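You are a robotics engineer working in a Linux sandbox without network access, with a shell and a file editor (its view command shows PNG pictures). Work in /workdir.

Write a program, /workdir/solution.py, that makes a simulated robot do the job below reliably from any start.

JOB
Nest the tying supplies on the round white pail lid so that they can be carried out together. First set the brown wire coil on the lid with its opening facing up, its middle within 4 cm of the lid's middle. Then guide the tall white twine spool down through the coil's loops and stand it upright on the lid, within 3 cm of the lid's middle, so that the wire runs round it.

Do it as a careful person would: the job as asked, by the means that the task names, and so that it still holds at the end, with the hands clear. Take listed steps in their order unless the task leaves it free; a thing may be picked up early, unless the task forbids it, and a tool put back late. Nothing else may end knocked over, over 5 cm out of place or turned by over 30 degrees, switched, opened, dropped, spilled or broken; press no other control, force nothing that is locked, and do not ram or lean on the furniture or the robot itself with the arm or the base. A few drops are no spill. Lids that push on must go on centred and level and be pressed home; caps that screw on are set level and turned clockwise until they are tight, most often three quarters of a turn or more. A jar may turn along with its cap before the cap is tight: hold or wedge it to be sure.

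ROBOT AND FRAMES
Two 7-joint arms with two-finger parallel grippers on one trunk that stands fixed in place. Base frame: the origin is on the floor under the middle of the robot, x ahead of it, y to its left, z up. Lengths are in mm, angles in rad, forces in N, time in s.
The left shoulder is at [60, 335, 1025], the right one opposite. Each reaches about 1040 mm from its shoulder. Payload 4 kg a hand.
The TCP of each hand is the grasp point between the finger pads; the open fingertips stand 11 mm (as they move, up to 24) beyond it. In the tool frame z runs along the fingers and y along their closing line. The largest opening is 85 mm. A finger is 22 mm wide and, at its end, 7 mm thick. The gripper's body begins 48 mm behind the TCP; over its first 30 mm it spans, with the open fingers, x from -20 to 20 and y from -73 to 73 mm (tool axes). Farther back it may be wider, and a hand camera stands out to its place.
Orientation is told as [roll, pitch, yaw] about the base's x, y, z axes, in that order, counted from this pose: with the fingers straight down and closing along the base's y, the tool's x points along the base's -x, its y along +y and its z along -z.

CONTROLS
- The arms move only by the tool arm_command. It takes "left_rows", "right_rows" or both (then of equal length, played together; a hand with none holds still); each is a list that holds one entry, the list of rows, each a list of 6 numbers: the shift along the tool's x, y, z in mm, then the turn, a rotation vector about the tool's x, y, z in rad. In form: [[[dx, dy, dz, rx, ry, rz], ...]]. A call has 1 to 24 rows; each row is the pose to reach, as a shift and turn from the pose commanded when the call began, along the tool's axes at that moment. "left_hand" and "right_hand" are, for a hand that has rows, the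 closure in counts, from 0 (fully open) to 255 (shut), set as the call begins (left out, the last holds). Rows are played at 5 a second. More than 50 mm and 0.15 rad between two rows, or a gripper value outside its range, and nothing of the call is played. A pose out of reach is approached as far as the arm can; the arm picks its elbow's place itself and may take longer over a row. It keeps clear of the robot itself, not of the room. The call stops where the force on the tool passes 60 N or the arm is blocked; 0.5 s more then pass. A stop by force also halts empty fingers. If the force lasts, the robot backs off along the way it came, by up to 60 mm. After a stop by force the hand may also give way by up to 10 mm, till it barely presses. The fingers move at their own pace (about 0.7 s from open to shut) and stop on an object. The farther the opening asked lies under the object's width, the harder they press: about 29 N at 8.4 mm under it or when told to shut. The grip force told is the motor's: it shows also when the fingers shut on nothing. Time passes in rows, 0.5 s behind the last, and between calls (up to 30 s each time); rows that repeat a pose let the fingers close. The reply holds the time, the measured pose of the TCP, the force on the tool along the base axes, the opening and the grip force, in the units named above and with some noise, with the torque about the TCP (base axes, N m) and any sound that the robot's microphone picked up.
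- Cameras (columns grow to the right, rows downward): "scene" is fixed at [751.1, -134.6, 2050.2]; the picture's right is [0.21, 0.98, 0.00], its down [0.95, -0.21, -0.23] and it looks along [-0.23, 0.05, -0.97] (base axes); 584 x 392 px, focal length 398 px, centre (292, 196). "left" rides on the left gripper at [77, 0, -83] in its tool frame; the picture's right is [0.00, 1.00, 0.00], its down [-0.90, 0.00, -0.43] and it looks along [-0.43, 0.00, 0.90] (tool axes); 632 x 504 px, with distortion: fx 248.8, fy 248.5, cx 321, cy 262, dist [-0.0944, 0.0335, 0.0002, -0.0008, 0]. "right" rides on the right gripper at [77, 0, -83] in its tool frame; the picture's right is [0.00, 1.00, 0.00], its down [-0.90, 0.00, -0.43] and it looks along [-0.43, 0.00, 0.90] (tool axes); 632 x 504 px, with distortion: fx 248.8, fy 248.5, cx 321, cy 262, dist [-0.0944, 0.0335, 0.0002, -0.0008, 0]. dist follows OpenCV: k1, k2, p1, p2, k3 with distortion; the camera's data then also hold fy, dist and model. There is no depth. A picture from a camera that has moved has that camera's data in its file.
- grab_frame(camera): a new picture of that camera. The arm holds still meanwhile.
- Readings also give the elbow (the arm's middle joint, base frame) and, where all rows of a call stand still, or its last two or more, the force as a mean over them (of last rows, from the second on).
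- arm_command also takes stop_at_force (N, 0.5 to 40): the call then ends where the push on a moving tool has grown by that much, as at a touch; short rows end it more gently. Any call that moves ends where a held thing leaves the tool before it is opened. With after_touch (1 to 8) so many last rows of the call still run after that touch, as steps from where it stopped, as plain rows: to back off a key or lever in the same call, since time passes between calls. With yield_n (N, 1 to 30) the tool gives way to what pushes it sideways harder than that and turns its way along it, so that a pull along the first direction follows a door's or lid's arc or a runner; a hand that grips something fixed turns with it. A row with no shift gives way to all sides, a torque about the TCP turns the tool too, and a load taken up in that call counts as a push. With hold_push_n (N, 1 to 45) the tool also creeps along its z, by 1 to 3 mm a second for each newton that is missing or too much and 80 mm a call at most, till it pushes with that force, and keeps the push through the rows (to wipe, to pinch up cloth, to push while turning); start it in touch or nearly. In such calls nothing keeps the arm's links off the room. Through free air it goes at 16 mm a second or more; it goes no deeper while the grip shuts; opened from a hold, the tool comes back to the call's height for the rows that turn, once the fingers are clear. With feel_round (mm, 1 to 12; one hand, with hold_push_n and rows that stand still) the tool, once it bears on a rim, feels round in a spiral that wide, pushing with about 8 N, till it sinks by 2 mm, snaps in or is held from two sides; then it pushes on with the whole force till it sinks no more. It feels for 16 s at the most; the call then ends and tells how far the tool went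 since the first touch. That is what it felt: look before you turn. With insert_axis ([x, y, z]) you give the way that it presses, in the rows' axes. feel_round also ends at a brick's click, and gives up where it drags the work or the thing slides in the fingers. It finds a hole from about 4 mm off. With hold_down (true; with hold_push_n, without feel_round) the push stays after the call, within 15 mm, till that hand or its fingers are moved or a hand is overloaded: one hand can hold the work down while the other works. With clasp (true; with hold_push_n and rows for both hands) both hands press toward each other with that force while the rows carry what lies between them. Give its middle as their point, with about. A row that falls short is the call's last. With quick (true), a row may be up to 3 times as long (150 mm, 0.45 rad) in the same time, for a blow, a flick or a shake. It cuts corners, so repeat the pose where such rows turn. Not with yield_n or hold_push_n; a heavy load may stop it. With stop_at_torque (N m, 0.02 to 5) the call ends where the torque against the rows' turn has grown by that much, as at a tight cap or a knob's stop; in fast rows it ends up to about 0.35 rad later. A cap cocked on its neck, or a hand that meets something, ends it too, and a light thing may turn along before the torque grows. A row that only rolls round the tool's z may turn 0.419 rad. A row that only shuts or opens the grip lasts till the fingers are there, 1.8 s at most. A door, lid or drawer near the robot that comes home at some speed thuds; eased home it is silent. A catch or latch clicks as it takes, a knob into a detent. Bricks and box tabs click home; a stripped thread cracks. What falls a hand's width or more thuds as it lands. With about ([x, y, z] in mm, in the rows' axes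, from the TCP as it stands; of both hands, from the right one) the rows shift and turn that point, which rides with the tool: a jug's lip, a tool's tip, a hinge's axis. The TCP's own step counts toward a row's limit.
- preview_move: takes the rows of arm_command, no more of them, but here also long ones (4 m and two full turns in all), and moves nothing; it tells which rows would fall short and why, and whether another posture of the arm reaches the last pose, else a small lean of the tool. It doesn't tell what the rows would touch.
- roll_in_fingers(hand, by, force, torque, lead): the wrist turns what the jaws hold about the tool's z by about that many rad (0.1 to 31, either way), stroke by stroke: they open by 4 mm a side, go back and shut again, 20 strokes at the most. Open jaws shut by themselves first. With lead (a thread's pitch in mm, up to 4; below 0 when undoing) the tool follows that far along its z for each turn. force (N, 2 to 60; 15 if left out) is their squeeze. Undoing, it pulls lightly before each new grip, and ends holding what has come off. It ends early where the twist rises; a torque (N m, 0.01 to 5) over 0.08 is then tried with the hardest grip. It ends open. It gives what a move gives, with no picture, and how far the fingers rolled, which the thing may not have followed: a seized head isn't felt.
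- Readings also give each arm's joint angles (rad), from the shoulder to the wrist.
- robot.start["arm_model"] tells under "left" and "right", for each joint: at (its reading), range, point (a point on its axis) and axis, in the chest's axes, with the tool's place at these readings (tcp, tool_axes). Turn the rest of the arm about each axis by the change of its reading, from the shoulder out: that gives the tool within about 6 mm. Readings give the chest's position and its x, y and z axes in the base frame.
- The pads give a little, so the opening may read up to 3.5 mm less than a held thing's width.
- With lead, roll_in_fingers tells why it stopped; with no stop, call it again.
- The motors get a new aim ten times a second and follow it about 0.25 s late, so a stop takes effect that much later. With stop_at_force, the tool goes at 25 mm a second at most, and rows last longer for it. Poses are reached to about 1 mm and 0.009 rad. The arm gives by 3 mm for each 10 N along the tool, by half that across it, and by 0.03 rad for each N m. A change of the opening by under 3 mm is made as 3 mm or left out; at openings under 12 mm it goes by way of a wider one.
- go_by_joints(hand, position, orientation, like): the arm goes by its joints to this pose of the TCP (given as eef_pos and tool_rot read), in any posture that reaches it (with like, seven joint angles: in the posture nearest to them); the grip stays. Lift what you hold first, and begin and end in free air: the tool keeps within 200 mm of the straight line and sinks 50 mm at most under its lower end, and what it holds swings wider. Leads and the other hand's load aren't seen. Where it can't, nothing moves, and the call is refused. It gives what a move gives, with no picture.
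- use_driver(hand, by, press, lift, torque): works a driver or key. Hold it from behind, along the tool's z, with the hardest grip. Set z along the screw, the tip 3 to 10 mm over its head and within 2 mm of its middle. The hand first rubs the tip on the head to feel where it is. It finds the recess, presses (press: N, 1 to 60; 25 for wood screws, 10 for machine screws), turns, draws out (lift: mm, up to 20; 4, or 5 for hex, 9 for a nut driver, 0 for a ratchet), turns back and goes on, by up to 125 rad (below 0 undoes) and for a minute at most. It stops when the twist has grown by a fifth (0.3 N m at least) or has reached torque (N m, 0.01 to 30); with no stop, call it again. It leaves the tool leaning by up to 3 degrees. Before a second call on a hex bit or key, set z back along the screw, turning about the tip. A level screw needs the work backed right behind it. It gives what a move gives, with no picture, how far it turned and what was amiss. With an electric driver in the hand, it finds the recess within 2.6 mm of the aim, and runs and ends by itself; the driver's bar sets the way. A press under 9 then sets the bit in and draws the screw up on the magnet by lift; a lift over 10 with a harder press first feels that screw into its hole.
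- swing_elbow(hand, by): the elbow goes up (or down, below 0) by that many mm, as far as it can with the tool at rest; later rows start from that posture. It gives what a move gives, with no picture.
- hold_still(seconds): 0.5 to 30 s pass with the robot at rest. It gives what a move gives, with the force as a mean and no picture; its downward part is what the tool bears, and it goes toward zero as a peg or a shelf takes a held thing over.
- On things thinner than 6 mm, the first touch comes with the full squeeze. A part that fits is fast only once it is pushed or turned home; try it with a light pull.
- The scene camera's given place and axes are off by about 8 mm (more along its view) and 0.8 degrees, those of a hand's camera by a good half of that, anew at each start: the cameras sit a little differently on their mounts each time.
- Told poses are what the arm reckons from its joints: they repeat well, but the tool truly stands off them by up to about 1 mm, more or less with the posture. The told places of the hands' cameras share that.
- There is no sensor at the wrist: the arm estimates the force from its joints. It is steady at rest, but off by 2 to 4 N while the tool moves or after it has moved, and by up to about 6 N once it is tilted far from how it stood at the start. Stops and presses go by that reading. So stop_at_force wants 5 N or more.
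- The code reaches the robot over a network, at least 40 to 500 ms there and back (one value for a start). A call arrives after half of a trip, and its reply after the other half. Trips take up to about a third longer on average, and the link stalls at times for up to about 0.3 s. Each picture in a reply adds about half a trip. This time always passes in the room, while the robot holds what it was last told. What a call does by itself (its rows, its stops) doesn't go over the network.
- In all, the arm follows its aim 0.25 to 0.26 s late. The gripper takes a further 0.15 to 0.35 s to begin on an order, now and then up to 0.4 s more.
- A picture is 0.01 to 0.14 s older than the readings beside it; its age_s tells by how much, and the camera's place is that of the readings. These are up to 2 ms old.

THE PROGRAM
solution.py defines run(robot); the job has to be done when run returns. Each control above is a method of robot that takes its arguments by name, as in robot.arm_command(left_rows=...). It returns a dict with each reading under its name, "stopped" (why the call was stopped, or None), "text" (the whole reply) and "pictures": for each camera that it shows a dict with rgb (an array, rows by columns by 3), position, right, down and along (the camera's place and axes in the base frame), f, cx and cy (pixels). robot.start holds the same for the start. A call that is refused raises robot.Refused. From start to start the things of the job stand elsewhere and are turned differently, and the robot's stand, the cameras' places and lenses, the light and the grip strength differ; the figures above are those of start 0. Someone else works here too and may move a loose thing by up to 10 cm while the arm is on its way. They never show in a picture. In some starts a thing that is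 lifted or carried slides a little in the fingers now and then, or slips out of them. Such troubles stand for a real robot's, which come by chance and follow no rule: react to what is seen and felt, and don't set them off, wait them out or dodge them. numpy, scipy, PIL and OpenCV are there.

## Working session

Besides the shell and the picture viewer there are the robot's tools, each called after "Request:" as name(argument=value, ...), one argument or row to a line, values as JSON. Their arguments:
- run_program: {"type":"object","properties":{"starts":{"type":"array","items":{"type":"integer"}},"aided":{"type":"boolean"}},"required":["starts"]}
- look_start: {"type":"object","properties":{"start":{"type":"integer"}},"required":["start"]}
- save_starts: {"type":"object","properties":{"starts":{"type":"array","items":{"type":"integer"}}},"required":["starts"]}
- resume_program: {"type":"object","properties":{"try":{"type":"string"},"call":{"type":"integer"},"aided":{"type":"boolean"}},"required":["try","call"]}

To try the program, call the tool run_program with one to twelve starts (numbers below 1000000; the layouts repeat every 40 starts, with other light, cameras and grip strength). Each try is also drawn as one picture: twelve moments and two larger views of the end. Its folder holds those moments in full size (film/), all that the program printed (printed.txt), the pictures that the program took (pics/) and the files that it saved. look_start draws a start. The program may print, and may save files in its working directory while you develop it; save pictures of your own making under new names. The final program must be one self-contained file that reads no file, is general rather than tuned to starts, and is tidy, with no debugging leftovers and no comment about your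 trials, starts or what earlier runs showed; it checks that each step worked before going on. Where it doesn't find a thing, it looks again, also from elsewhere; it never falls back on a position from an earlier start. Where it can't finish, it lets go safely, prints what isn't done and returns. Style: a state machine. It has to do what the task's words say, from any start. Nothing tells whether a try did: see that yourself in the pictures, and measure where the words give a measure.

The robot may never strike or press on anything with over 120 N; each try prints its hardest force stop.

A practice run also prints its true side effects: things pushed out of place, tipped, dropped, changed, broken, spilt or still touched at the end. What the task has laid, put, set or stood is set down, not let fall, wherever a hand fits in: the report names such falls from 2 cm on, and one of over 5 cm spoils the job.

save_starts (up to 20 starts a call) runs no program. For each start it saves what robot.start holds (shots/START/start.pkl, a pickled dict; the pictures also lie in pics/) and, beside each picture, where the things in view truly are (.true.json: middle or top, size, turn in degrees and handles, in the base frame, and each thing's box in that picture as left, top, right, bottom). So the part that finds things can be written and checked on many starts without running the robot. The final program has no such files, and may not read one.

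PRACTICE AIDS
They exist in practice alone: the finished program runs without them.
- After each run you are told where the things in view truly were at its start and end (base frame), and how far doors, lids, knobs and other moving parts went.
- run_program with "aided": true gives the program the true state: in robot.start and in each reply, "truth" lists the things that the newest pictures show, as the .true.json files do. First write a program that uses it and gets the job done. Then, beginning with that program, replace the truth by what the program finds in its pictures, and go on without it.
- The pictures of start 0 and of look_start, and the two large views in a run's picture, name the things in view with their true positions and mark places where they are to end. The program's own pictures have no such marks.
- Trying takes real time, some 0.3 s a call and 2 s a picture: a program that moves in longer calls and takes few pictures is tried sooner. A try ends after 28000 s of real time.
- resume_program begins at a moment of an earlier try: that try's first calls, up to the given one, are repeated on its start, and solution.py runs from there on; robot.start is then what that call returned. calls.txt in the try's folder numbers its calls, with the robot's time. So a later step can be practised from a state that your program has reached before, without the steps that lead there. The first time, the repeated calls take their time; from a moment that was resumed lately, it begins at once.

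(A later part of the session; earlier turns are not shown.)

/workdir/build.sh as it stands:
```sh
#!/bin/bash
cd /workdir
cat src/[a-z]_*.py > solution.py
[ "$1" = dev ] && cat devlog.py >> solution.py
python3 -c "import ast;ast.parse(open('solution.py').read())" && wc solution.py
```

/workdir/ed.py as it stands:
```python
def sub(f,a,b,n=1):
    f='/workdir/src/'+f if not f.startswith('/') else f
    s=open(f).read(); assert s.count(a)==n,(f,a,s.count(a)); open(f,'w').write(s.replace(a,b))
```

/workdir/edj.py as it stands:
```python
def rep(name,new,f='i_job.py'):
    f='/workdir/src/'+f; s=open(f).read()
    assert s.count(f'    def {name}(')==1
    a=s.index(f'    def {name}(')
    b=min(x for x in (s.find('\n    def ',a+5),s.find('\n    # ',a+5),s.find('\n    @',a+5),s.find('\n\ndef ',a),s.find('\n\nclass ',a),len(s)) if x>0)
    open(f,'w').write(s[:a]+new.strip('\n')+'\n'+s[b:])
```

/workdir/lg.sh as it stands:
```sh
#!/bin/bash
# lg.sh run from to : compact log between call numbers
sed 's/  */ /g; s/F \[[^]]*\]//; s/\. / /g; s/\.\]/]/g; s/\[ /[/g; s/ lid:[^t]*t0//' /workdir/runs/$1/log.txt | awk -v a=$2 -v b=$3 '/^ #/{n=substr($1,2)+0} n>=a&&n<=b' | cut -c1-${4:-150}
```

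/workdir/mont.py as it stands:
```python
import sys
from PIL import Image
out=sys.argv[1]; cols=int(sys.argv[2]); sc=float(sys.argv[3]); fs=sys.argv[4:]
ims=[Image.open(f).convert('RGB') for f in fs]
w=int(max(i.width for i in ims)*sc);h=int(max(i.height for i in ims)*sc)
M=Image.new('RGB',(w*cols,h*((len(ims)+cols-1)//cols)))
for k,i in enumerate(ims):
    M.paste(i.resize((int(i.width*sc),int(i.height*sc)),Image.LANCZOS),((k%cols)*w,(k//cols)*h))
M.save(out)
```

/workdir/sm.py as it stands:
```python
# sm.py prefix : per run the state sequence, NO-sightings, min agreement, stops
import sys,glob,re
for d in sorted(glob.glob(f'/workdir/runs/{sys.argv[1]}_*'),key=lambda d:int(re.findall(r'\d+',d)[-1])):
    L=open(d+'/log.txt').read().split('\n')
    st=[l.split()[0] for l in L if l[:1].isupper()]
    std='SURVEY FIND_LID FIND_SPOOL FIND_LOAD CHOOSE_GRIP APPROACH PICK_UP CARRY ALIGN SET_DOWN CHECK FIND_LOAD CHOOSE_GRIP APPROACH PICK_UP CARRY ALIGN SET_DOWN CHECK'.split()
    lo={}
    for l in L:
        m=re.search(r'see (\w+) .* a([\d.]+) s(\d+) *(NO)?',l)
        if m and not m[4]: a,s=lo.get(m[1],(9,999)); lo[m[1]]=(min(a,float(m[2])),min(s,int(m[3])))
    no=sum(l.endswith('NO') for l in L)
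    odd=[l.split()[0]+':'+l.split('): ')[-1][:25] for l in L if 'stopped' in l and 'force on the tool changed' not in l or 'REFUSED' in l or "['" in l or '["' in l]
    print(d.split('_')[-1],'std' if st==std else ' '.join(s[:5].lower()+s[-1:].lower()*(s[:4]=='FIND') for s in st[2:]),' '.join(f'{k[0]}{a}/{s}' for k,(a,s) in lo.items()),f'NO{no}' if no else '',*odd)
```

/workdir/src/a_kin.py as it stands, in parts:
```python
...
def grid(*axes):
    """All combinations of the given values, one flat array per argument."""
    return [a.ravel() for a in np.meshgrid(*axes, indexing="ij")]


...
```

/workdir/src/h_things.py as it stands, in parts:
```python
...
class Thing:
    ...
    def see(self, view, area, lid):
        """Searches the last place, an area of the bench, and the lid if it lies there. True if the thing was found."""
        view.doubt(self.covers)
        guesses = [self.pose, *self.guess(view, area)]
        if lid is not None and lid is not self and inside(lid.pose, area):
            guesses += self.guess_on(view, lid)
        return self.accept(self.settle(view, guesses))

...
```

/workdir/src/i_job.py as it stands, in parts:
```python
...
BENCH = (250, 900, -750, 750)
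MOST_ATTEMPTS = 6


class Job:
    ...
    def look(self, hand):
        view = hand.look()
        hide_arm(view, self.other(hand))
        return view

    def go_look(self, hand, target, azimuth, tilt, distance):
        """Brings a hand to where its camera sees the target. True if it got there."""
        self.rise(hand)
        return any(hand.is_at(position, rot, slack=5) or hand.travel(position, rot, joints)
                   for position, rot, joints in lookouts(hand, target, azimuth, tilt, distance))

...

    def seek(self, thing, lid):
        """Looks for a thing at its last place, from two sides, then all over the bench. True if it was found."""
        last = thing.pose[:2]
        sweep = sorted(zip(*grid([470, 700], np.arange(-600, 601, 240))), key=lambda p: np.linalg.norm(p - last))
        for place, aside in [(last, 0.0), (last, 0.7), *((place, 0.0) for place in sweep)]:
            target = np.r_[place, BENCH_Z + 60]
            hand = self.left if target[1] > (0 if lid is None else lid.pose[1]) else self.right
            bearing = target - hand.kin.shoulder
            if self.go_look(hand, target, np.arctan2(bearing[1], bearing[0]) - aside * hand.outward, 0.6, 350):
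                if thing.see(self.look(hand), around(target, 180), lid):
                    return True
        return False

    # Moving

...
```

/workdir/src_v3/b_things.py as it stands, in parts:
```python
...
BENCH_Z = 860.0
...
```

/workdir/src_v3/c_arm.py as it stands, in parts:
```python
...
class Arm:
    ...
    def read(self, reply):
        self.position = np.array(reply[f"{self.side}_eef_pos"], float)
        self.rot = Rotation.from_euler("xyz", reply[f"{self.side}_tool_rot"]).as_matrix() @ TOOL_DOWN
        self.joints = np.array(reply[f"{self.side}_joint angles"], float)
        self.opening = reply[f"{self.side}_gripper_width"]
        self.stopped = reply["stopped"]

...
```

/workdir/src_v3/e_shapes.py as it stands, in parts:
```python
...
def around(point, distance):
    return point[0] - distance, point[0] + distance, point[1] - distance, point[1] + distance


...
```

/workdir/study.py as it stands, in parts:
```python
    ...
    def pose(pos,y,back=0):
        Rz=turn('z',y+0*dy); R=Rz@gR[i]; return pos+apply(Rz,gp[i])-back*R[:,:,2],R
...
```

View /workdir/runs/023_start67/film.png

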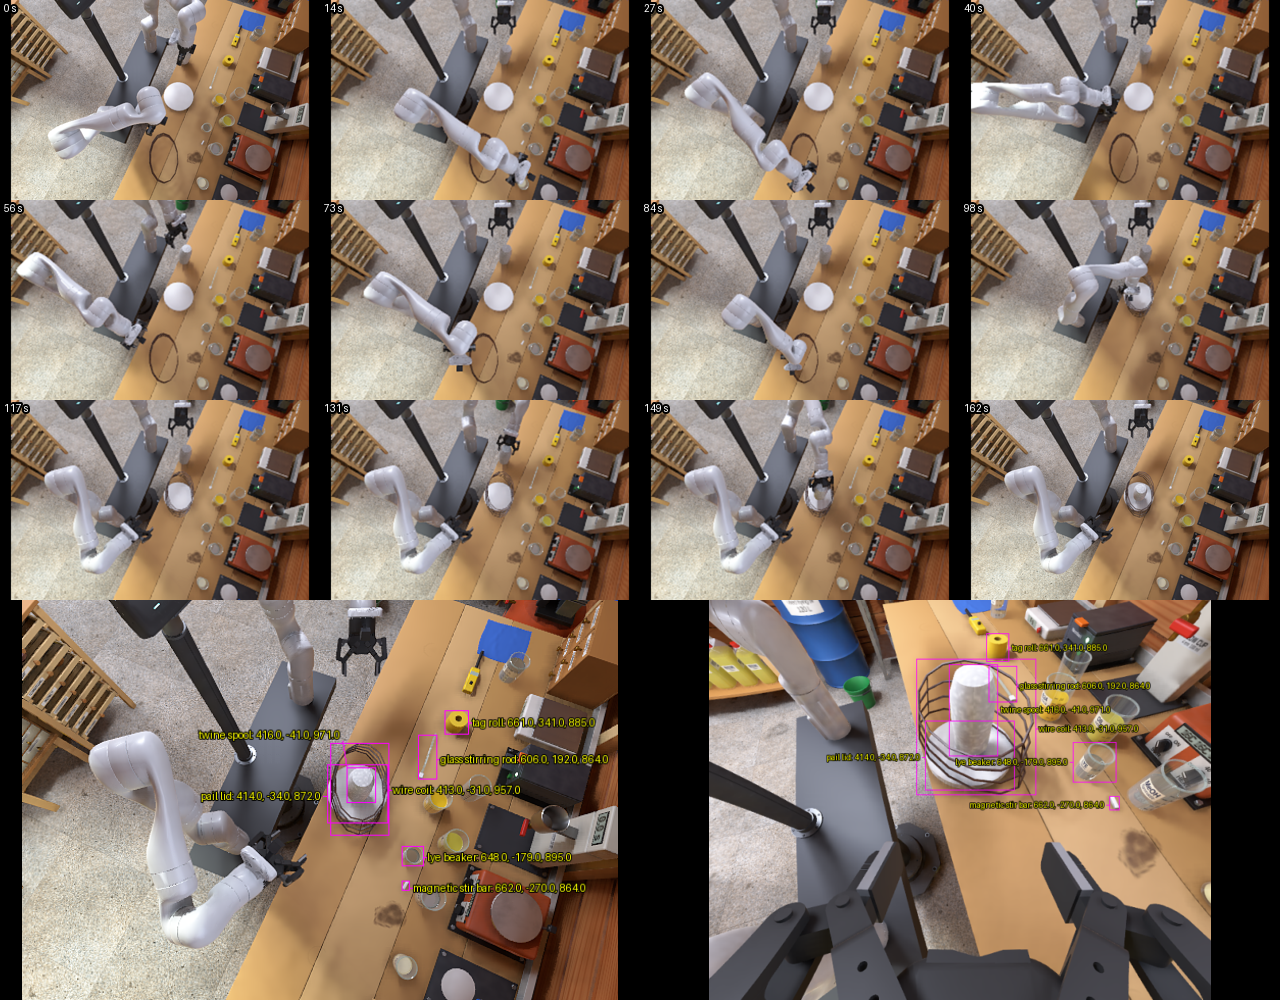

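```bash
cd /workdir && cat > /tmp/e.py <<'E'
exec(open('ed.py').read()); exec(open('edj.py').read())
rep('seek','''
    def seek(self, thing, lid):
        """Looks for a thing at its last place, from two sides, then all over the bench. True if it was found."""
        last = thing.pose[:2]
        sweep = sorted(zip(*grid([470, 700], np.arange(-600, 601, 240))), key=lambda p: np.linalg.norm(p - last))
        for place, aside in [(last, 0.0), (last, 0.7), *((place, 0.0) for place in sweep)]:
            target = np.array([min(place[0], FARTHEST_AIM), place[1], BENCH_Z + 60])
            hand = self.left if target[1] > (0 if lid is None else lid.pose[1]) else self.right
            bearing = target - hand.kin.shoulder
            if self.go_look(hand, target, np.arctan2(bearing[1], bearing[0]) - aside * hand.outward, 0.6, 350):
                if thing.see(self.look(hand), around(place, 180), lid):
                    return True
        return False
''')
sub('i_job.py','MOST_ATTEMPTS = 6\n','''# A searching hand aims no farther ahead than this, which keeps it off the tall things at the back of the bench.
FARTHEST_AIM = 740.0
MOST_ATTEMPTS = 8
''')
E
python3 /tmp/e.py; grep -n "def around" -A3 src/*.py; ./build.sh dev; awk 'length>120' src/*.py
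```

```text
src/e_shapes.py:231:def around(point, distance):
src/e_shapes.py-232-    return point[0] - distance, point[0] + distance, point[1] - distance, point[1] + distance
src/e_shapes.py-233-
src/e_shapes.py-234-
 1456  8173 68288 solution.py
```

```bash
cd /workdir && ./lg.sh 023_start83 8 32 120
```

```text
 #8 go_by right t34 [587 -382.5 1150.1] w 85.1  
 #9 arm_c right t35 [638.1 -401.5 1039.1] w 85.1  
 #10 look right
 see coil (739,-465,860 l0 h-55) a1.00 s60 
 #11 arm_c right t37 [651.4 -382.6 998.2] w 85.1  
 #12 look right
 see coil (739,-465,860 l0 h-56) a0.97 s31 
 #13 arm_c right t38 [651.1 -383.7 998.9] w 52.4  
 #14 arm_c right t42 [669.4 -350.3 934.1] w 52.4  
PICK_UP coil right
 #15 arm_c right t44 [668.9 -351.1 934.9] w 10.8  
 #16 arm_c right t46 [666.9 -349.2 999.1] w 10.8  
CARRY coil right
 #17 look left
 see lid (709,48,860 l0 h0) a0.98 s88 
 plan (array([-133.3, 5.4, 75.2]), array([-0.2, 0.4, -0.9]), -15, array([-0.4, 0.6, -0.2, 1.2, -0.4, 1.1, 1 ]))
 #18 arm_c right t51 [670.9 143.8 998.5] w 10.8  
 #19 arm_c right t52 [670 174.9 999 ] w 10.8  
ALIGN coil right
 #20 look left
 see lid (702,39,860 l0 h0) a0.76 s16 NO
 #21 go_by left t55 [479.2 241.2 1125.4] w 85.1  
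 #22 look left
 see lid (709,47,860 l0 h0) a0.97 s35 
 see coil (705,44,930 l3 h-72) a0.94 s45 
 #23 arm_c right t56 [676.3 174.7 1000.2] w 10.8  
 #24 look left
 see lid (709,47,860 l0 h0) a1.00 s41 
 see coil (709,47,930 l1 h-72) a0.90 s47 
SET_DOWN coil right
 #25 arm_c right t61 [675.5 175.1 981.2] w 10.8  
 #26 arm_c right t64 [676 175.2 957.1] w 11.3  stopped in row 10 (right hand): the force on the tool changed by as much 
 #27 arm_c right t65 [676.3 175.1 956.8] w 52.0  
 #28 arm_c right t68 [638.3 128.2 1061 ] w 52.0  
 #29 arm_c right t69 [601.5 102.9 1150 ] w 52.0  
 #30 arm_c right t71 [601.4 102.8 1150.1] w 84.9  
CHECK coil right
 #31 go_by right t77 [599.9 -233.6 1125.5] w 84.9  
 #32 look left
 see lid (708,47,860 l0 h0) a0.94 s62 
 see coil (709,48,884 l0 h-71) a0.92 s148 
FIND_LOAD spool right
```

Request:
run_program(
  starts=[80,81,82,123,124,85,86,87,88,95,99,100],
)

```text
start 80: the program ran to its end; ended at 132 s after 51 calls; force stops 0; side effects: none; picture: runs/024_start80/film.png
truly, at the start (base frame, mm): wire coil middle [759.0, -362.0, 933.0], turned 66.0 degrees; pail lid middle [649.0, 17.0, 872.0], turned -75.0 degrees; twine spool middle [545.0, 413.0, 947.0], turned -122.0 degrees
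truly, at the end (base frame, mm): wire coil middle [649.0, 19.0, 957.0], turned 67.0 degrees; pail lid middle [649.0, 17.0, 872.0], turned -74.0 degrees; twine spool middle [646.0, 14.0, 971.0], turned -122.0 degrees; glass stirring rod middle [789.0, 322.0, 864.0], turned -173.0 degrees; tag roll middle [820.0, 478.0, 885.0], turned -175.0 degrees; fuel beaker middle [878.0, 162.0, 908.0], turned -85.0 degrees
truly, parts that move: tube spinner switch turns from 0 (shut) to 70 (open) degrees: 0 at the start, 0 to 0 on the way, 0 at the end; burette stopcock turns from 0 (shut) to 90 (open) degrees: -0 at the start, -0 to -0 on the way, -0 at the end; stirrer hotplate stir switch turns from 0 (shut) to 70 (open) degrees: 0 at the start, 0 to 0 on the way, 0 at the end; stirrer hotplate heat dial turns from 0 (shut) to 140 (open) degrees: 0 at the start, 0 to 0 on the way, 0 at the end; acidity meter switch slides from 0 (shut) to 12 (open) mm: -0 at the start, -0 to -0 on the way, -0 at the end
Done: the coil lies on the lid and the spool stands inside it.

start 81: the program ran to its end; ended at 120 s after 51 calls; force stops 0; side effects: none; picture: runs/024_start81/film.png
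truly, at the start (base frame, mm): wire coil middle [631.0, -417.0, 933.0], turned -32.0 degrees; pail lid middle [600.0, 112.0, 872.0], turned 91.0 degrees; twine spool middle [658.0, 391.0, 947.0], turned 105.0 degrees
truly, at the end (base frame, mm): wire coil middle [600.0, 116.0, 957.0], turned 58.0 degrees; pail lid middle [600.0, 112.0, 872.0], turned 91.0 degrees; twine spool middle [601.0, 110.0, 971.0], turned 105.0 degrees; glass stirring rod middle [777.0, 336.0, 864.0], turned -178.0 degrees; tag roll middle [822.0, 488.0, 885.0], turned 180.0 degrees; lye beaker middle [842.0, -32.0, 895.0], turned -90.0 degrees
truly, parts that move: stirrer hotplate stir switch turns from 0 (shut) to 70 (open) degrees: 0 at the start, 0 to 0 on the way, 0 at the end; stirrer hotplate heat dial turns from 0 (shut) to 140 (open) degrees: 0 at the start, 0 to 0 on the way, 0 at the end; flow cup cock turns from 0 (shut) to 90 (open) degrees: -0 at the start, -0 to -0 on the way, -0 at the end; acidity meter switch slides from 0 (shut) to 12 (open) mm: -0 at the start, -0 to -0 on the way, -0 at the end; label printer print key slides from 0 (shut) to 5 (open) mm: -0 at the start, -0 to -0 on the way, -0 at the end; bench scale tare key slides from 0 (shut) to 5 (open) mm: -0 at the start, -0 to -0 on the way, -0 at the end
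Done: the coil lies on the lid and the spool stands inside it.

start 82: the program ran to its end; ended at 193 s after 73 calls; force stops 0; side effects: none; picture: runs/024_start82/film.png
truly, at the start (base frame, mm): wire coil middle [694.0, -447.0, 933.0], turned -114.0 degrees; pail lid middle [560.0, 5.0, 872.0], turned 58.0 degrees; twine spool middle [462.0, 472.0, 947.0], turned 13.0 degrees
truly, at the end (base frame, mm): wire coil middle [560.0, 9.0, 957.0], turned -99.0 degrees; pail lid middle [560.0, 5.0, 872.0], turned 58.0 degrees; twine spool middle [560.0, 4.0, 971.0], turned -47.0 degrees; glass stirring rod middle [694.0, 332.0, 864.0], turned -171.0 degrees; tag roll middle [722.0, 488.0, 885.0], turned -173.0 degrees; fuel beaker middle [788.0, 174.0, 908.0], turned -83.0 degrees
truly, parts that move: acidity meter switch slides from 0 (shut) to 12 (open) mm: -0 at the start, -0 to -0 on the way, -0 at the end; stirrer hotplate stir switch turns from 0 (shut) to 70 (open) degrees: 0 at the start, 0 to 0 on the way, 0 at the end
Done: the coil lies on the lid and the spool stands inside it.

start 123: the program ran to its end; ended at 154 s after 56 calls; force stops 0; side effects: none; picture: runs/024_start123/film.png
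truly, at the start (base frame, mm): wire coil middle [738.0, -463.0, 933.0], turned -55.0 degrees; pail lid middle [711.0, 45.0, 872.0], turned -159.0 degrees; twine spool middle [636.0, 476.0, 947.0], turned -113.0 degrees
truly, at the end (base frame, mm): wire coil middle [710.0, 47.0, 957.0], turned -71.0 degrees; pail lid middle [710.0, 45.0, 872.0], turned -159.0 degrees; twine spool middle [714.0, 44.0, 971.0], turned -173.0 degrees; glass stirring rod middle [820.0, 308.0, 864.0], turned -176.0 degrees; tag roll middle [859.0, 463.0, 885.0], turned -178.0 degrees; fuel beaker middle [903.0, 144.0, 908.0], turned -88.0 degrees; lye beaker middle [901.0, -56.0, 895.0], turned -88.0 degrees; magnetic stir bar middle [925.0, -145.0, 864.0], turned -98.0 degrees
truly, parts that move: acidity meter switch slides from 0 (shut) to 12 (open) mm: -0 at the start, -0 to -0 on the way, -0 at the end; bench scale tare key slides from 0 (shut) to 5 (open) mm: -0 at the start, -0 to -0 on the way, -0 at the end; label printer print key slides from 0 (shut) to 5 (open) mm: -0 at the start, -0 to -0 on the way, -0 at the end; stirrer hotplate stir switch turns from 0 (shut) to 70 (open) degrees: 0 at the start, 0 to 0 on the way, 0 at the end; flow cup cock turns from 0 (shut) to 90 (open) degrees: -0 at the start, -0 to -0 on the way, -0 at the end; stirrer hotplate heat dial turns from 0 (shut) to 140 (open) degrees: 0 at the start, 0 to 0 on the way, 0 at the end
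Done: the coil lies on the lid and the spool stands inside it.

start 124: the program ran to its end; ended at 140 s after 51 calls; force stops 0; side effects: none; picture: runs/024_start124/film.png
truly, at the start (base frame, mm): wire coil middle [483.0, -446.0, 933.0], turned -143.0 degrees; pail lid middle [524.0, -3.0, 872.0], turned 57.0 degrees; twine spool middle [568.0, 405.0, 947.0], turned -119.0 degrees; glass stirring rod middle [673.0, 235.0, 864.0], turned 176.0 degrees; lye beaker middle [701.0, -137.0, 895.0], turned -96.0 degrees; fuel beaker middle [731.0, 61.0, 908.0], turned -96.0 degrees; magnetic stir bar middle [711.0, -229.0, 864.0], turned -106.0 degrees; methanol beaker middle [780.0, -246.0, 908.0], turned -96.0 degrees; tag roll middle [733.0, 382.0, 885.0], turned 174.0 degrees
truly, at the end (base frame, mm): wire coil middle [522.0, 0.0, 957.0], turned -113.0 degrees; pail lid middle [524.0, -3.0, 872.0], turned 57.0 degrees; twine spool middle [524.0, -5.0, 971.0], turned -134.0 degrees; glass stirring rod middle [673.0, 235.0, 864.0], turned 176.0 degrees; lye beaker middle [701.0, -137.0, 895.0], turned -96.0 degrees; magnetic stir bar middle [711.0, -229.0, 864.0], turned -106.0 degrees; tag roll middle [733.0, 382.0, 885.0], turned 174.0 degrees; methanol beaker middle [780.0, -246.0, 908.0], turned -96.0 degrees; fuel beaker middle [731.0, 61.0, 908.0], turned -96.0 degrees; titration beaker middle [759.0, -455.0, 898.0], turned -96.0 degrees
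truly, parts that move: acidity meter switch slides from 0 (shut) to 12 (open) mm: -0 at the start, -0 to -0 on the way, -0 at the end; bench scale tare key slides from 0 (shut) to 5 (open) mm: -0 at the start, -0 to -0 on the way, -0 at the end; label printer print key slides from 0 (shut) to 5 (open) mm: -0 at the start, -0 to -0 on the way, -0 at the end; stirrer hotplate stir switch turns from 0 (shut) to 70 (open) degrees: 0 at the start, 0 to 0 on the way, 0 at the end; flow cup cock turns from 0 (shut) to 90 (open) degrees: -0 at the start, -0 to -0 on the way, -0 at the end; stirrer hotplate heat dial turns from 0 (shut) to 140 (open) degrees: 0 at the start, 0 to 0 on the way, 0 at the end
Done: the coil lies on the lid and the spool stands inside it.

start 85: the program ran to its end; ended at 129 s after 52 calls; force stops 0; side effects: none; picture: runs/024_start85/film.png
truly, at the start (base frame, mm): wire coil middle [466.0, -408.0, 933.0], turned 125.0 degrees; pail lid middle [410.0, -24.0, 872.0], turned -166.0 degrees; twine spool middle [432.0, 308.0, 947.0], turned 10.0 degrees; fuel beaker middle [648.0, 67.0, 908.0], turned -90.0 degrees; glass stirring rod middle [574.0, 234.0, 864.0], turned -178.0 degrees; lye beaker middle [638.0, -133.0, 895.0], turned -90.0 degrees; catch beaker middle [749.0, 156.0, 908.0], turned -90.0 degrees; oil beaker middle [738.0, -44.0, 908.0], turned -90.0 degrees; tag roll middle [619.0, 387.0, 885.0], turned 180.0 degrees; magnetic stir bar middle [657.0, -223.0, 864.0], turned -100.0 degrees
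truly, at the end (base frame, mm): wire coil middle [410.0, -20.0, 957.0], turned 111.0 degrees; pail lid middle [410.0, -23.0, 872.0], turned -166.0 degrees; twine spool middle [410.0, -29.0, 971.0], turned -34.0 degrees; glass stirring rod middle [574.0, 234.0, 864.0], turned -178.0 degrees; tag roll middle [619.0, 387.0, 885.0], turned 180.0 degrees; lye beaker middle [638.0, -133.0, 895.0], turned -90.0 degrees; magnetic stir bar middle [657.0, -223.0, 864.0], turned -100.0 degrees
truly, parts that move: stirrer hotplate heat dial turns from 0 (shut) to 140 (open) degrees: 0 at the start, 0 to 0 on the way, 0 at the end; stirrer hotplate stir switch turns from 0 (shut) to 70 (open) degrees: 0 at the start, 0 to 0 on the way, 0 at the end; flow cup cock turns from 0 (shut) to 90 (open) degrees: -0 at the start, -0 to -0 on the way, -0 at the end; label printer print key slides from 0 (shut) to 5 (open) mm: -0 at the start, -0 to -0 on the way, -0 at the end; acidity meter switch slides from 0 (shut) to 12 (open) mm: -0 at the start, -0 to -0 on the way, -0 at the end; bench scale tare key slides from 0 (shut) to 5 (open) mm: -0 at the start, -0 to -0 on the way, -0 at the end
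Done: the coil lies on the lid and the spool stands inside it.

start 86: the program ran to its end; ended at 156 s after 50 calls; force stops 0; side effects: none; picture: runs/024_start86/film.png
truly, at the start (base frame, mm): wire coil middle [418.0, -441.0, 933.0], turned -144.0 degrees; pail lid middle [426.0, 35.0, 872.0], turned -105.0 degrees; twine spool middle [423.0, 510.0, 947.0], turned -110.0 degrees; lye beaker middle [648.0, -103.0, 895.0], turned -94.0 degrees; magnetic stir bar middle [661.0, -195.0, 864.0], turned -104.0 degrees; glass stirring rod middle [610.0, 268.0, 864.0], turned 178.0 degrees
truly, at the end (base frame, mm): wire coil middle [426.0, 38.0, 957.0], turned -99.0 degrees; pail lid middle [426.0, 36.0, 872.0], turned -105.0 degrees; twine spool middle [426.0, 34.0, 971.0], turned -110.0 degrees; glass stirring rod middle [610.0, 268.0, 864.0], turned 178.0 degrees; lye beaker middle [648.0, -103.0, 895.0], turned -94.0 degrees; magnetic stir bar middle [661.0, -195.0, 864.0], turned -104.0 degrees; tag roll middle [666.0, 417.0, 885.0], turned 176.0 degrees
truly, parts that move: acidity meter switch slides from 0 (shut) to 12 (open) mm: -0 at the start, -0 to -0 on the way, -0 at the end
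Done: the coil lies on the lid and the spool stands inside it.

start 87: the program ran to its end; ended at 127 s after 52 calls; force stops 0; side effects: none; picture: runs/024_start87/film.png
truly, at the start (base frame, mm): wire coil middle [460.0, -533.0, 933.0], turned 23.0 degrees; pail lid middle [403.0, -38.0, 872.0], turned 163.0 degrees; twine spool middle [375.0, 289.0, 947.0], turned 98.0 degrees; glass stirring rod middle [582.0, 199.0, 864.0], turned 180.0 degrees; fuel beaker middle [649.0, 29.0, 908.0], turned -92.0 degrees; titration beaker middle [707.0, -484.0, 898.0], turned -92.0 degrees; magnetic stir bar middle [647.0, -261.0, 864.0], turned -102.0 degrees; methanol beaker middle [716.0, -274.0, 908.0], turned -92.0 degrees; lye beaker middle [631.0, -170.0, 895.0], turned -92.0 degrees; sealed oil tube middle [681.0, -633.0, 919.0], turned 178.0 degrees; catch beaker middle [753.0, 114.0, 908.0], turned -92.0 degrees; tag roll middle [633.0, 350.0, 885.0], turned 178.0 degrees; sealed oil tube middle [679.0, -673.0, 919.0], turned 178.0 degrees; burette stopcock middle [858.0, -494.0, 1060.0], turned to -0.0 degrees (shut 0.0, open 90.0); oil beaker middle [734.0, -85.0, 908.0], turned -92.0 degrees; sealed oil tube middle [677.0, -713.0, 919.0], turned 178.0 degrees
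truly, at the end (base frame, mm): wire coil middle [401.0, -37.0, 957.0], turned 84.0 degrees; pail lid middle [403.0, -38.0, 872.0], turned 163.0 degrees; twine spool middle [403.0, -42.0, 971.0], turned 68.0 degrees; glass stirring rod middle [582.0, 199.0, 864.0], turned 180.0 degrees; tag roll middle [633.0, 350.0, 885.0], turned 178.0 degrees; lye beaker middle [631.0, -170.0, 895.0], turned -92.0 degrees; magnetic stir bar middle [647.0, -261.0, 864.0], turned -102.0 degrees
truly, parts that move: burette stopcock turns from 0 (shut) to 90 (open) degrees: -0 at the start, -0 to -0 on the way, -0 at the end; stirrer hotplate heat dial turns from 0 (shut) to 140 (open) degrees: 0 at the start, 0 to 0 on the way, 0 at the end; stirrer hotplate stir switch turns from 0 (shut) to 70 (open) degrees: 0 at the start, 0 to 0 on the way, 0 at the end; flow cup cock turns from 0 (shut) to 90 (open) degrees: -0 at the start, -0 to -0 on the way, -0 at the end; label printer print key slides from 0 (shut) to 5 (open) mm: -0 at the start, -0 to -0 on the way, -0 at the end; acidity meter switch slides from 0 (shut) to 12 (open) mm: -0 at the start, -0 to -0 on the way, -0 at the end
Done: the coil lies on the lid and the spool stands inside it.

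start 88: the program ran to its end; ended at 135 s after 50 calls; force stops 0; side effects: none; picture: runs/024_start88/film.png
truly, at the start (base frame, mm): wire coil middle [480.0, -267.0, 933.0], turned 70.0 degrees; pail lid middle [427.0, 227.0, 872.0], turned -84.0 degrees; twine spool middle [662.0, 405.0, 947.0], turned 48.0 degrees; lye beaker middle [672.0, 7.0, 895.0], turned -84.0 degrees; magnetic stir bar middle [701.0, -80.0, 864.0], turned -94.0 degrees; methanol beaker middle [771.0, -83.0, 908.0], turned -84.0 degrees; glass stirring rod middle [570.0, 366.0, 864.0], turned -172.0 degrees; fuel beaker middle [661.0, 207.0, 908.0], turned -84.0 degrees; oil beaker middle [762.0, 107.0, 908.0], turned -84.0 degrees; titration beaker middle [793.0, -292.0, 898.0], turned -84.0 degrees; tag roll middle [599.0, 522.0, 885.0], turned -174.0 degrees
truly, at the end (base frame, mm): wire coil middle [426.0, 228.0, 956.0], turned 70.0 degrees; pail lid middle [427.0, 228.0, 872.0], turned -84.0 degrees; twine spool middle [427.0, 224.0, 971.0], turned 48.0 degrees; tag roll middle [599.0, 522.0, 885.0], turned -174.0 degrees; glass stirring rod middle [570.0, 366.0, 864.0], turned -172.0 degrees; acidity meter switch middle [581.0, 699.0, 886.0], slid to -0.0 (shut 0.0, open 12.0); acidity meter middle [573.0, 770.0, 871.0], turned -174.0 degrees; lye beaker middle [672.0, 7.0, 895.0], turned -84.0 degrees
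truly, parts that move: acidity meter switch slides from 0 (shut) to 12 (open) mm: -0 at the start, -0 to -0 on the way, -0 at the end; stirrer hotplate heat dial turns from 0 (shut) to 140 (open) degrees: 0 at the start, 0 to 0 on the way, 0 at the end; flow cup cock turns from 0 (shut) to 90 (open) degrees: -0 at the start, -0 to -0 on the way, -0 at the end; label printer print key slides from 0 (shut) to 5 (open) mm: -0 at the start, -0 to -0 on the way, -0 at the end; stirrer hotplate stir switch turns from 0 (shut) to 70 (open) degrees: 0 at the start, 0 to 0 on the way, 0 at the end; bench scale tare key slides from 0 (shut) to 5 (open) mm: -0 at the start, -0 to -0 on the way, -0 at the end; label printer lid turns from 0 (shut) to 95 (open) degrees: -0 at the start, -0 to -0 on the way, -0 at the end
Done: the coil lies on the lid and the spool stands inside it.

start 95: the program ran to its end; ended at 148 s after 54 calls; force stops 0; side effects: none; picture: runs/024_start95/film.png
truly, at the start (base frame, mm): wire coil middle [535.0, -414.0, 933.0], turned -65.0 degrees; pail lid middle [450.0, 235.0, 872.0], turned 12.0 degrees; twine spool middle [474.0, 465.0, 947.0], turned -67.0 degrees; lye beaker middle [679.0, -17.0, 895.0], turned -87.0 degrees; glass stirring rod middle [595.0, 346.0, 864.0], turned -175.0 degrees; magnetic stir bar middle [704.0, -106.0, 864.0], turned -97.0 degrees; fuel beaker middle [678.0, 183.0, 908.0], turned -87.0 degrees; methanol beaker middle [774.0, -112.0, 908.0], turned -87.0 degrees; oil beaker middle [774.0, 78.0, 908.0], turned -87.0 degrees; tag roll middle [631.0, 501.0, 885.0], turned -177.0 degrees
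truly, at the end (base frame, mm): wire coil middle [449.0, 238.0, 956.0], turned -111.0 degrees; pail lid middle [450.0, 235.0, 872.0], turned 12.0 degrees; twine spool middle [449.0, 230.0, 971.0], turned -82.0 degrees; tag roll middle [631.0, 501.0, 885.0], turned -177.0 degrees; acidity meter switch middle [622.0, 679.0, 886.0], slid to -0.0 (shut 0.0, open 12.0); glass stirring rod middle [595.0, 346.0, 864.0], turned -175.0 degrees; lye beaker middle [679.0, -17.0, 895.0], turned -87.0 degrees; acidity meter middle [618.0, 749.0, 871.0], turned -177.0 degrees
truly, parts that move: acidity meter switch slides from 0 (shut) to 12 (open) mm: -0 at the start, -0 to -0 on the way, -0 at the end; bench scale tare key slides from 0 (shut) to 5 (open) mm: -0 at the start, -0 to -0 on the way, -0 at the end; label printer print key slides from 0 (shut) to 5 (open) mm: -0 at the start, -0 to -0 on the way, -0 at the end
Done: the coil lies on the lid and the spool stands inside it.

start 99: the program ran to its end; ended at 130 s after 49 calls; force stops 0; side effects: none; picture: runs/024_start99/film.png
truly, at the start (base frame, mm): wire coil middle [446.0, -539.0, 933.0], turned 165.0 degrees; pail lid middle [509.0, -84.0, 872.0], turned 89.0 degrees; twine spool middle [430.0, 209.0, 947.0], turned 171.0 degrees; fuel beaker middle [668.0, 90.0, 908.0], turned -91.0 degrees; lye beaker middle [656.0, -110.0, 895.0], turned -91.0 degrees; oil beaker middle [757.0, -21.0, 908.0], turned -91.0 degrees; glass stirring rod middle [595.0, 258.0, 864.0], turned -179.0 degrees; catch beaker middle [769.0, 179.0, 908.0], turned -91.0 degrees; flow cup cock middle [899.0, 71.0, 1028.0], turned to -0.0 degrees (shut 0.0, open 90.0); magnetic stir bar middle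 [675.0, -200.0, 864.0], turned -101.0 degrees; methanol beaker middle [745.0, -211.0, 908.0], turned -91.0 degrees; stirrer hotplate stir switch middle [845.0, -117.0, 898.0], turned to 0.0 degrees (shut 0.0, open 70.0); titration beaker middle [743.0, -421.0, 898.0], turned -91.0 degrees; tag roll middle [642.0, 410.0, 885.0], turned 179.0 degrees; sealed oil tube middle [721.0, -571.0, 919.0], turned 179.0 degrees
truly, at the end (base frame, mm): wire coil middle [510.0, -82.0, 957.0], turned 90.0 degrees; pail lid middle [510.0, -84.0, 872.0], turned 89.0 degrees; twine spool middle [510.0, -86.0, 971.0], turned 156.0 degrees; glass stirring rod middle [595.0, 258.0, 864.0], turned -179.0 degrees; fuel beaker middle [668.0, 90.0, 908.0], turned -91.0 degrees; tag roll middle [642.0, 410.0, 885.0], turned 179.0 degrees; magnetic stir bar middle [675.0, -200.0, 864.0], turned -101.0 degrees; titration beaker middle [743.0, -421.0, 898.0], turned -91.0 degrees; lye beaker middle [656.0, -110.0, 895.0], turned -91.0 degrees; sealed oil tube middle [721.0, -571.0, 919.0], turned 179.0 degrees; catch beaker middle [769.0, 179.0, 908.0], turned -91.0 degrees; methanol beaker middle [745.0, -211.0, 908.0], turned -91.0 degrees
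truly, parts that move: flow cup cock turns from 0 (shut) to 90 (open) degrees: -0 at the start, -0 to -0 on the way, -0 at the end; stirrer hotplate stir switch turns from 0 (shut) to 70 (open) degrees: 0 at the start, 0 to 0 on the way, 0 at the end; stirrer hotplate heat dial turns from 0 (shut) to 140 (open) degrees: 0 at the start, 0 to 0 on the way, 0 at the end; label printer print key slides from 0 (shut) to 5 (open) mm: -0 at the start, -0 to -0 on the way, -0 at the end; acidity meter switch slides from 0 (shut) to 12 (open) mm: -0 at the start, -0 to -0 on the way, -0 at the end
Done: the coil lies on the lid and the spool stands inside it.

start 100: the program ran to its end; ended at 133 s after 50 calls; force stops 0; side effects: none; picture: runs/024_start100/film.png
truly, at the start (base frame, mm): wire coil middle [608.0, -494.0, 933.0], turned 120.0 degrees; pail lid middle [612.0, 32.0, 872.0], turned 57.0 degrees; twine spool middle [641.0, 487.0, 947.0], turned -39.0 degrees; glass stirring rod middle [754.0, 278.0, 864.0], turned 179.0 degrees; lye beaker middle [802.0, -92.0, 895.0], turned -93.0 degrees
truly, at the end (base frame, mm): wire coil middle [613.0, 33.0, 957.0], turned 60.0 degrees; pail lid middle [612.0, 32.0, 872.0], turned 57.0 degrees; twine spool middle [612.0, 28.0, 971.0], turned -39.0 degrees; glass stirring rod middle [754.0, 278.0, 864.0], turned 179.0 degrees; tag roll middle [806.0, 429.0, 885.0], turned 177.0 degrees; lye beaker middle [802.0, -92.0, 895.0], turned -93.0 degrees; magnetic stir bar middle [818.0, -183.0, 864.0], turned -103.0 degrees; fuel beaker middle [821.0, 108.0, 908.0], turned -93.0 degrees; methanol beaker middle [887.0, -196.0, 908.0], turned -93.0 degrees
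truly, parts that move: burette stopcock turns from 0 (shut) to 90 (open) degrees: -0 at the start, -0 to -0 on the way, -0 at the end; stirrer hotplate stir switch turns from 0 (shut) to 70 (open) degrees: 0 at the start, 0 to 0 on the way, 0 at the end; stirrer hotplate heat dial turns from 0 (shut) to 140 (open) degrees: 0 at the start, 0 to 0 on the way, 0 at the end; flow cup cock turns from 0 (shut) to 90 (open) degrees: -0 at the start, -0 to -0 on the way, -0 at the end; acidity meter switch slides from 0 (shut) to 12 (open) mm: -0 at the start, -0 to -0 on the way, -0 at the end; bench scale tare key slides from 0 (shut) to 5 (open) mm: -0 at the start, -0 to -0 on the way, -0 at the end; label printer print key slides from 0 (shut) to 5 (open) mm: -0 at the start, -0 to -0 on the way, -0 at the end
Done: the coil lies on the lid and the spool stands inside it.
```

```bash
cd /workdir; python3 sm.py 024; grep -H "out of reach" runs/024*/log.txt | cut -c1-200; ./lg.sh 024_start82 8 50 110 | grep -v "see lid\|look"
```

```text
start80 std l0.84/54 s0.88/48 c0.94/96 
start81 std l0.94/52 s0.88/61 c0.94/51 
start82 std l0.94/47 s0.68/53 c0.9/53 NO11
start85 std l0.9/54 s0.66/53 c0.93/61 
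start86 std l0.84/48 s0.85/44 c0.9/61 
start87 std l0.94/44 s0.86/54 c0.93/62 
start88 std l0.96/48 s0.77/52 c0.94/58 
start95 std l0.94/51 s0.7/63 c0.92/57 
start99 std l0.81/48 s0.81/44 c0.9/56 
start100 std l0.83/47 s0.82/48 c0.79/45 
start123 std l0.87/35 s0.69/61 c0.93/37 NO2
start124 std l0.93/53 s0.74/51 c0.89/57 
 #8 go_by right t26 [497.5 -186.7 1133.9] w 85.2  
 see spool (894,-121,860 l0 h-0) a0.37 s20 NO
 #10 go_by right t30 [487 -350.6 1134.6] w 85.2  
 see spool (854,-154,860 l0 h-0) a0.35 s23 NO
 #12 go_by left t37 [497.3 186.3 1133.9] w 85.2  
 see spool (837,-51,860 l0 h0) a0.29 s16 NO
 #14 go_by right t41 [310.5 -201.7 1126.5] w 85.2  
 see spool (315,-87,860 l0 h0) a0.33 s30 NO
 #16 go_by right t45 [309.8 -348.6 1140.6] w 85.2  
 see spool (354,-445,860 l0 h-0) a0.32 s29 NO
 #18 go_by right t48 [503.9 -517.3 1134.1] w 85.2  
 see spool (841,-516,860 l0 h0) a0.36 s27 NO
 #20 go_by left t50 [310.5 201.1 1125.2] w 85.2  
 see spool (301,223,860 l0 h0) a0.32 s29 NO
 #22 go_by left t54 [487.2 350.1 1134.2] w 85.2  
 see spool (870,272,860 l0 h-0) a0.37 s23 NO
 #24 go_by right t57 [320.4 -501.9 1125.8] w 85.2  
 see spool (398,-703,860 l0 h0) a0.42 s38 NO
 #26 go_by left t60 [309.9 348.3 1140.2] w 85.2  
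 see spool (462,475,860 l0 h0) a0.68 s61 
FIND_LOAD coil right
 #28 go_by right t63 [470 -429.1 1133.8] w 85.2  
 see coil (693,-447,860 l0 h-114) a0.95 s152 
CHOOSE_GRIP coil right
 #30 go_by left t70 [451.2 289.1 1126.2] w 85.2  
 plan (array([-56.8, -73.4, 49.7]), array([-0.4, -0.1, -0.9]), 15, array([-0.4, 0.5, -0.1, 0.9, -0.3, 1.7, -2 
APPROACH coil right
 #31 go_by right t82 [575.2 -387.5 1150 ] w 85.2  
 #32 arm_c right t84 [636.3 -408.1 1019.9] w 85.2  
 see coil (693,-448,860 l0 h-114) a0.91 s74 
 #34 arm_c right t86 [641.6 -392.6 976.1] w 85.2  
 see coil (693,-447,860 l0 h-114) a0.90 s53 
 #36 arm_c right t89 [642.2 -391.7 976.9] w 52.0  
 #37 arm_c right t93 [649.2 -365.2 908.6] w 52.0  
PICK_UP coil right
 #38 arm_c right t95 [648.8 -365.7 909 ] w 4.8  
 #39 arm_c right t97 [649 -364.3 973.5] w 4.8  
CARRY coil right
 plan (array([-56.8, -73.4, 49.7]), array([-0.4, -0.1, -0.9]), 15, array([-0.3, 0.7, -0.1, 1.1, -0.3, 1.3, -2 
 #41 arm_c right t103 [495.1 73.5 972.3] w 4.8  
ALIGN coil right
 see coil (560,8,922 l1 h-99) a0.97 s87 
SET_DOWN coil right
 #43 arm_c right t105 [495.7 73.8 961.4] w 4.8  
 #44 arm_c right t107 [495.6 74.2 933.2] w 4.8  stopped in row 10 (right hand): the force on the tool changed 
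 #45 arm_c right t109 [496.2 73.3 932.7] w 52.4  
 #46 arm_c right t112 [494 27.9 1044.1] w 52.4  
 #47 arm_c right t113 [448.3 2.3 1150.2] w 52.4  
 #48 arm_c right t115 [448.2 2.5 1150.1] w 85.2  
CHECK coil right
 #49 go_by right t129 [451.2 -273.1 1125.3] w 85.2  
 see coil (560,9,884 l0 h-99) a0.98 s157 
FIND_LOAD spool right
```

```bash
cd /workdir && cat show.py; python3 show.py 024_start82 27; python3 mont.py b.png 2 1 runs/024_start82/pics/000_scene.png runs/024_start82/pics/000_left.png; ./lg.sh 024_start82 1 8 110; sed -n '/^def guess_spool/,/^def guess_fallen/p;/^def match_spool/,/^def [a-z]*_[a-z]*(.*/p' src/e_shapes.py
```

```text
# show.py run n1 n2 ... -> a.png (cropped to option), with model overlays off
import sys,pickle,cv2,numpy as np
TR={r['n']:r for r in pickle.load(open(f'runs/{sys.argv[1]}/tr.pkl','rb'))}
ims=[]
for n in map(int,sys.argv[2:]):
    im=np.asarray(TR[n]['pic']['rgb'])[:,:,2::-1].copy(); cv2.putText(im,str(n),(5,490),0,.8,(0,255,0),2); ims.append(im)
c=min(3,len(ims))
while len(ims)%c: ims.append(ims[0]*0)
cv2.imwrite('a.png',np.vstack([np.hstack(ims[k:k+c]) for k in range(0,len(ims),c)]))
 #1 go_by left t6 [437.5 259.9 1125.9] w 85.2  
 #2 look left
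 see lid (560,8,860 l0 h0) a0.97 s87 
FIND_SPOOL coil right
 #3 arm_c right t7 [408.2 -178.5 1150.5] w 85.2  
 #4 go_by right t15 [534.7 -199.9 1134.5] w 85.2  
 #5 look right
 see spool (891,-113,860 l0 h0) a0.39 s25 NO
 #6 go_by right t21 [618.6 -319.2 1133.8] w 85.2  
 #7 look right
 see spool (892,-116,860 l0 h-0) a0.37 s30 NO
 #8 go_by right t26 [497.5 -186.7 1133.9] w 85.2  
def match_spool(view, pose, reach):
    """Pairs points of the spool's outline with the steps from pale to coloured near them."""
    skin = np.concatenate([circle(radius, height, 48) for radius, height in SPOOL_PROFILE])
    hull = cv2.convexHull(view.project(placed(pose, skin)).astype(np.float32), returnPoints=False).ravel()
    corners = skin[np.r_[hull, hull[0]]]
    marks = np.r_[0, np.cumsum(np.linalg.norm(np.diff(view.project(placed(pose, corners)), axis=0), axis=1))]
    points = np.stack([np.interp(np.arange(90) / 90 * marks[-1], marks, c) for c in corners.T], 1)
    pixels = view.project(placed(pose, points))
    normals = across(np.roll(pixels, -1, 0) - np.roll(pixels, 1, 0))
    normals *= np.sign(((pixels - pixels.mean(0)) * normals).sum(1))[:, None]

    def step(lines, normal):
        def drop(image):
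            return sample(image, lines - 1.2 * normal) - sample(image, lines + 1.2 * normal)
        on_white = (sample(view.pale, lines + 3 * normal) > PALE) & (sample(view.light, lines + 3 * normal) > -0.2)
        to_brighter = np.clip(-2 * drop(view.light), 0, 0.2)
        edge = np.where(on_white, to_brighter, drop(view.cool) + 0.3 * np.abs(drop(view.blue)))
        return edge * (sample(view.pale, lines - 3 * normal) > PALE / 3)

    reach = np.maximum(reach * view.scale(placed(pose, points)), 1.5)
    found, good, seen = best_offsets(view, pixels, normals, reach, step, 0.07)
    return points, found, normals, good & (sample(view.other_outlines, found) < 0.5), seen


Fit = namedtuple("Fit", "pose agreement support")
# How freely a fit may change each number of a pose.
SLIDING = np.array([50, 50, 0.05, 0.002, 0.002, 0.001])
TURNING = np.array([50, 50, 0.05, 0.002, 0.002, 0.3])
LOOSE = np.array([30, 30, 15, 0.1, 0.1, 0.2])
TUMBLING = np.array([30, 30, 4, 0.2, 0.2, 0.001])
# Changes of height and lean that get a fit out of matching the wrong loops of the coil.
JOLTS = np.array([[0, 0, z, x, y, 0] for z in (0, -14, 14)
                  for x, y in ((0, 0), (0.15, 0), (-0.15, 0), (0, 0.15), (0, -0.15))])


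def fit(view, match, pose, spread=SLIDING, reaches=(14, 10, 7, 5, 3, 2.5)):
    """Adjusts a pose to the picture. agreement is the share of the visible outline that fits, support its points."""
    change = np.zeros(6)
    for reach in reaches:
        points, found, normals, good, seen = match(view, pose + change, reach)

        def residuals(values):
            return ((view.project(placed(pose + values, points)) - found) * normals).sum(1)[good]

        soft = max(0.8, 0.3 * reach * float(view.scale(pose[:3])))
        change = solve(residuals, change, np.zeros(6), spread, soft)
    points = placed(pose + change, points)
    misses = np.abs(((view.project(points) - found) * normals).sum(1))
    fitting = good & (misses < np.maximum(1.0, 1.5 * view.scale(points)))
    expected = fitting | (seen & (sample(view.doubtful, view.project(points)) == 0))
    return Fit(pose + change, fitting.sum() / max(expected.sum(), 1), fitting.sum())


def floor_grid(area, step, height):
def guess_spool(view, area, base=BENCH_Z):
    """Likely poses of the spool standing at a height."""
    places = floor_grid(area, 7, base)
    score = barrel_score(view, whiteness(view), places + 40 * UP, places + 140 * UP)
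    return [np.r_[places[peak], 0, 0, 0] for peak in peaks(score, 4, 7)]


def spool_pose(middle, axis):
    return np.r_[middle - SPOOL_HEIGHT / 2 * axis, lean_towards(axis)[:2], 0]


def guess_fallen_spool(view, area, base=BENCH_Z):
```

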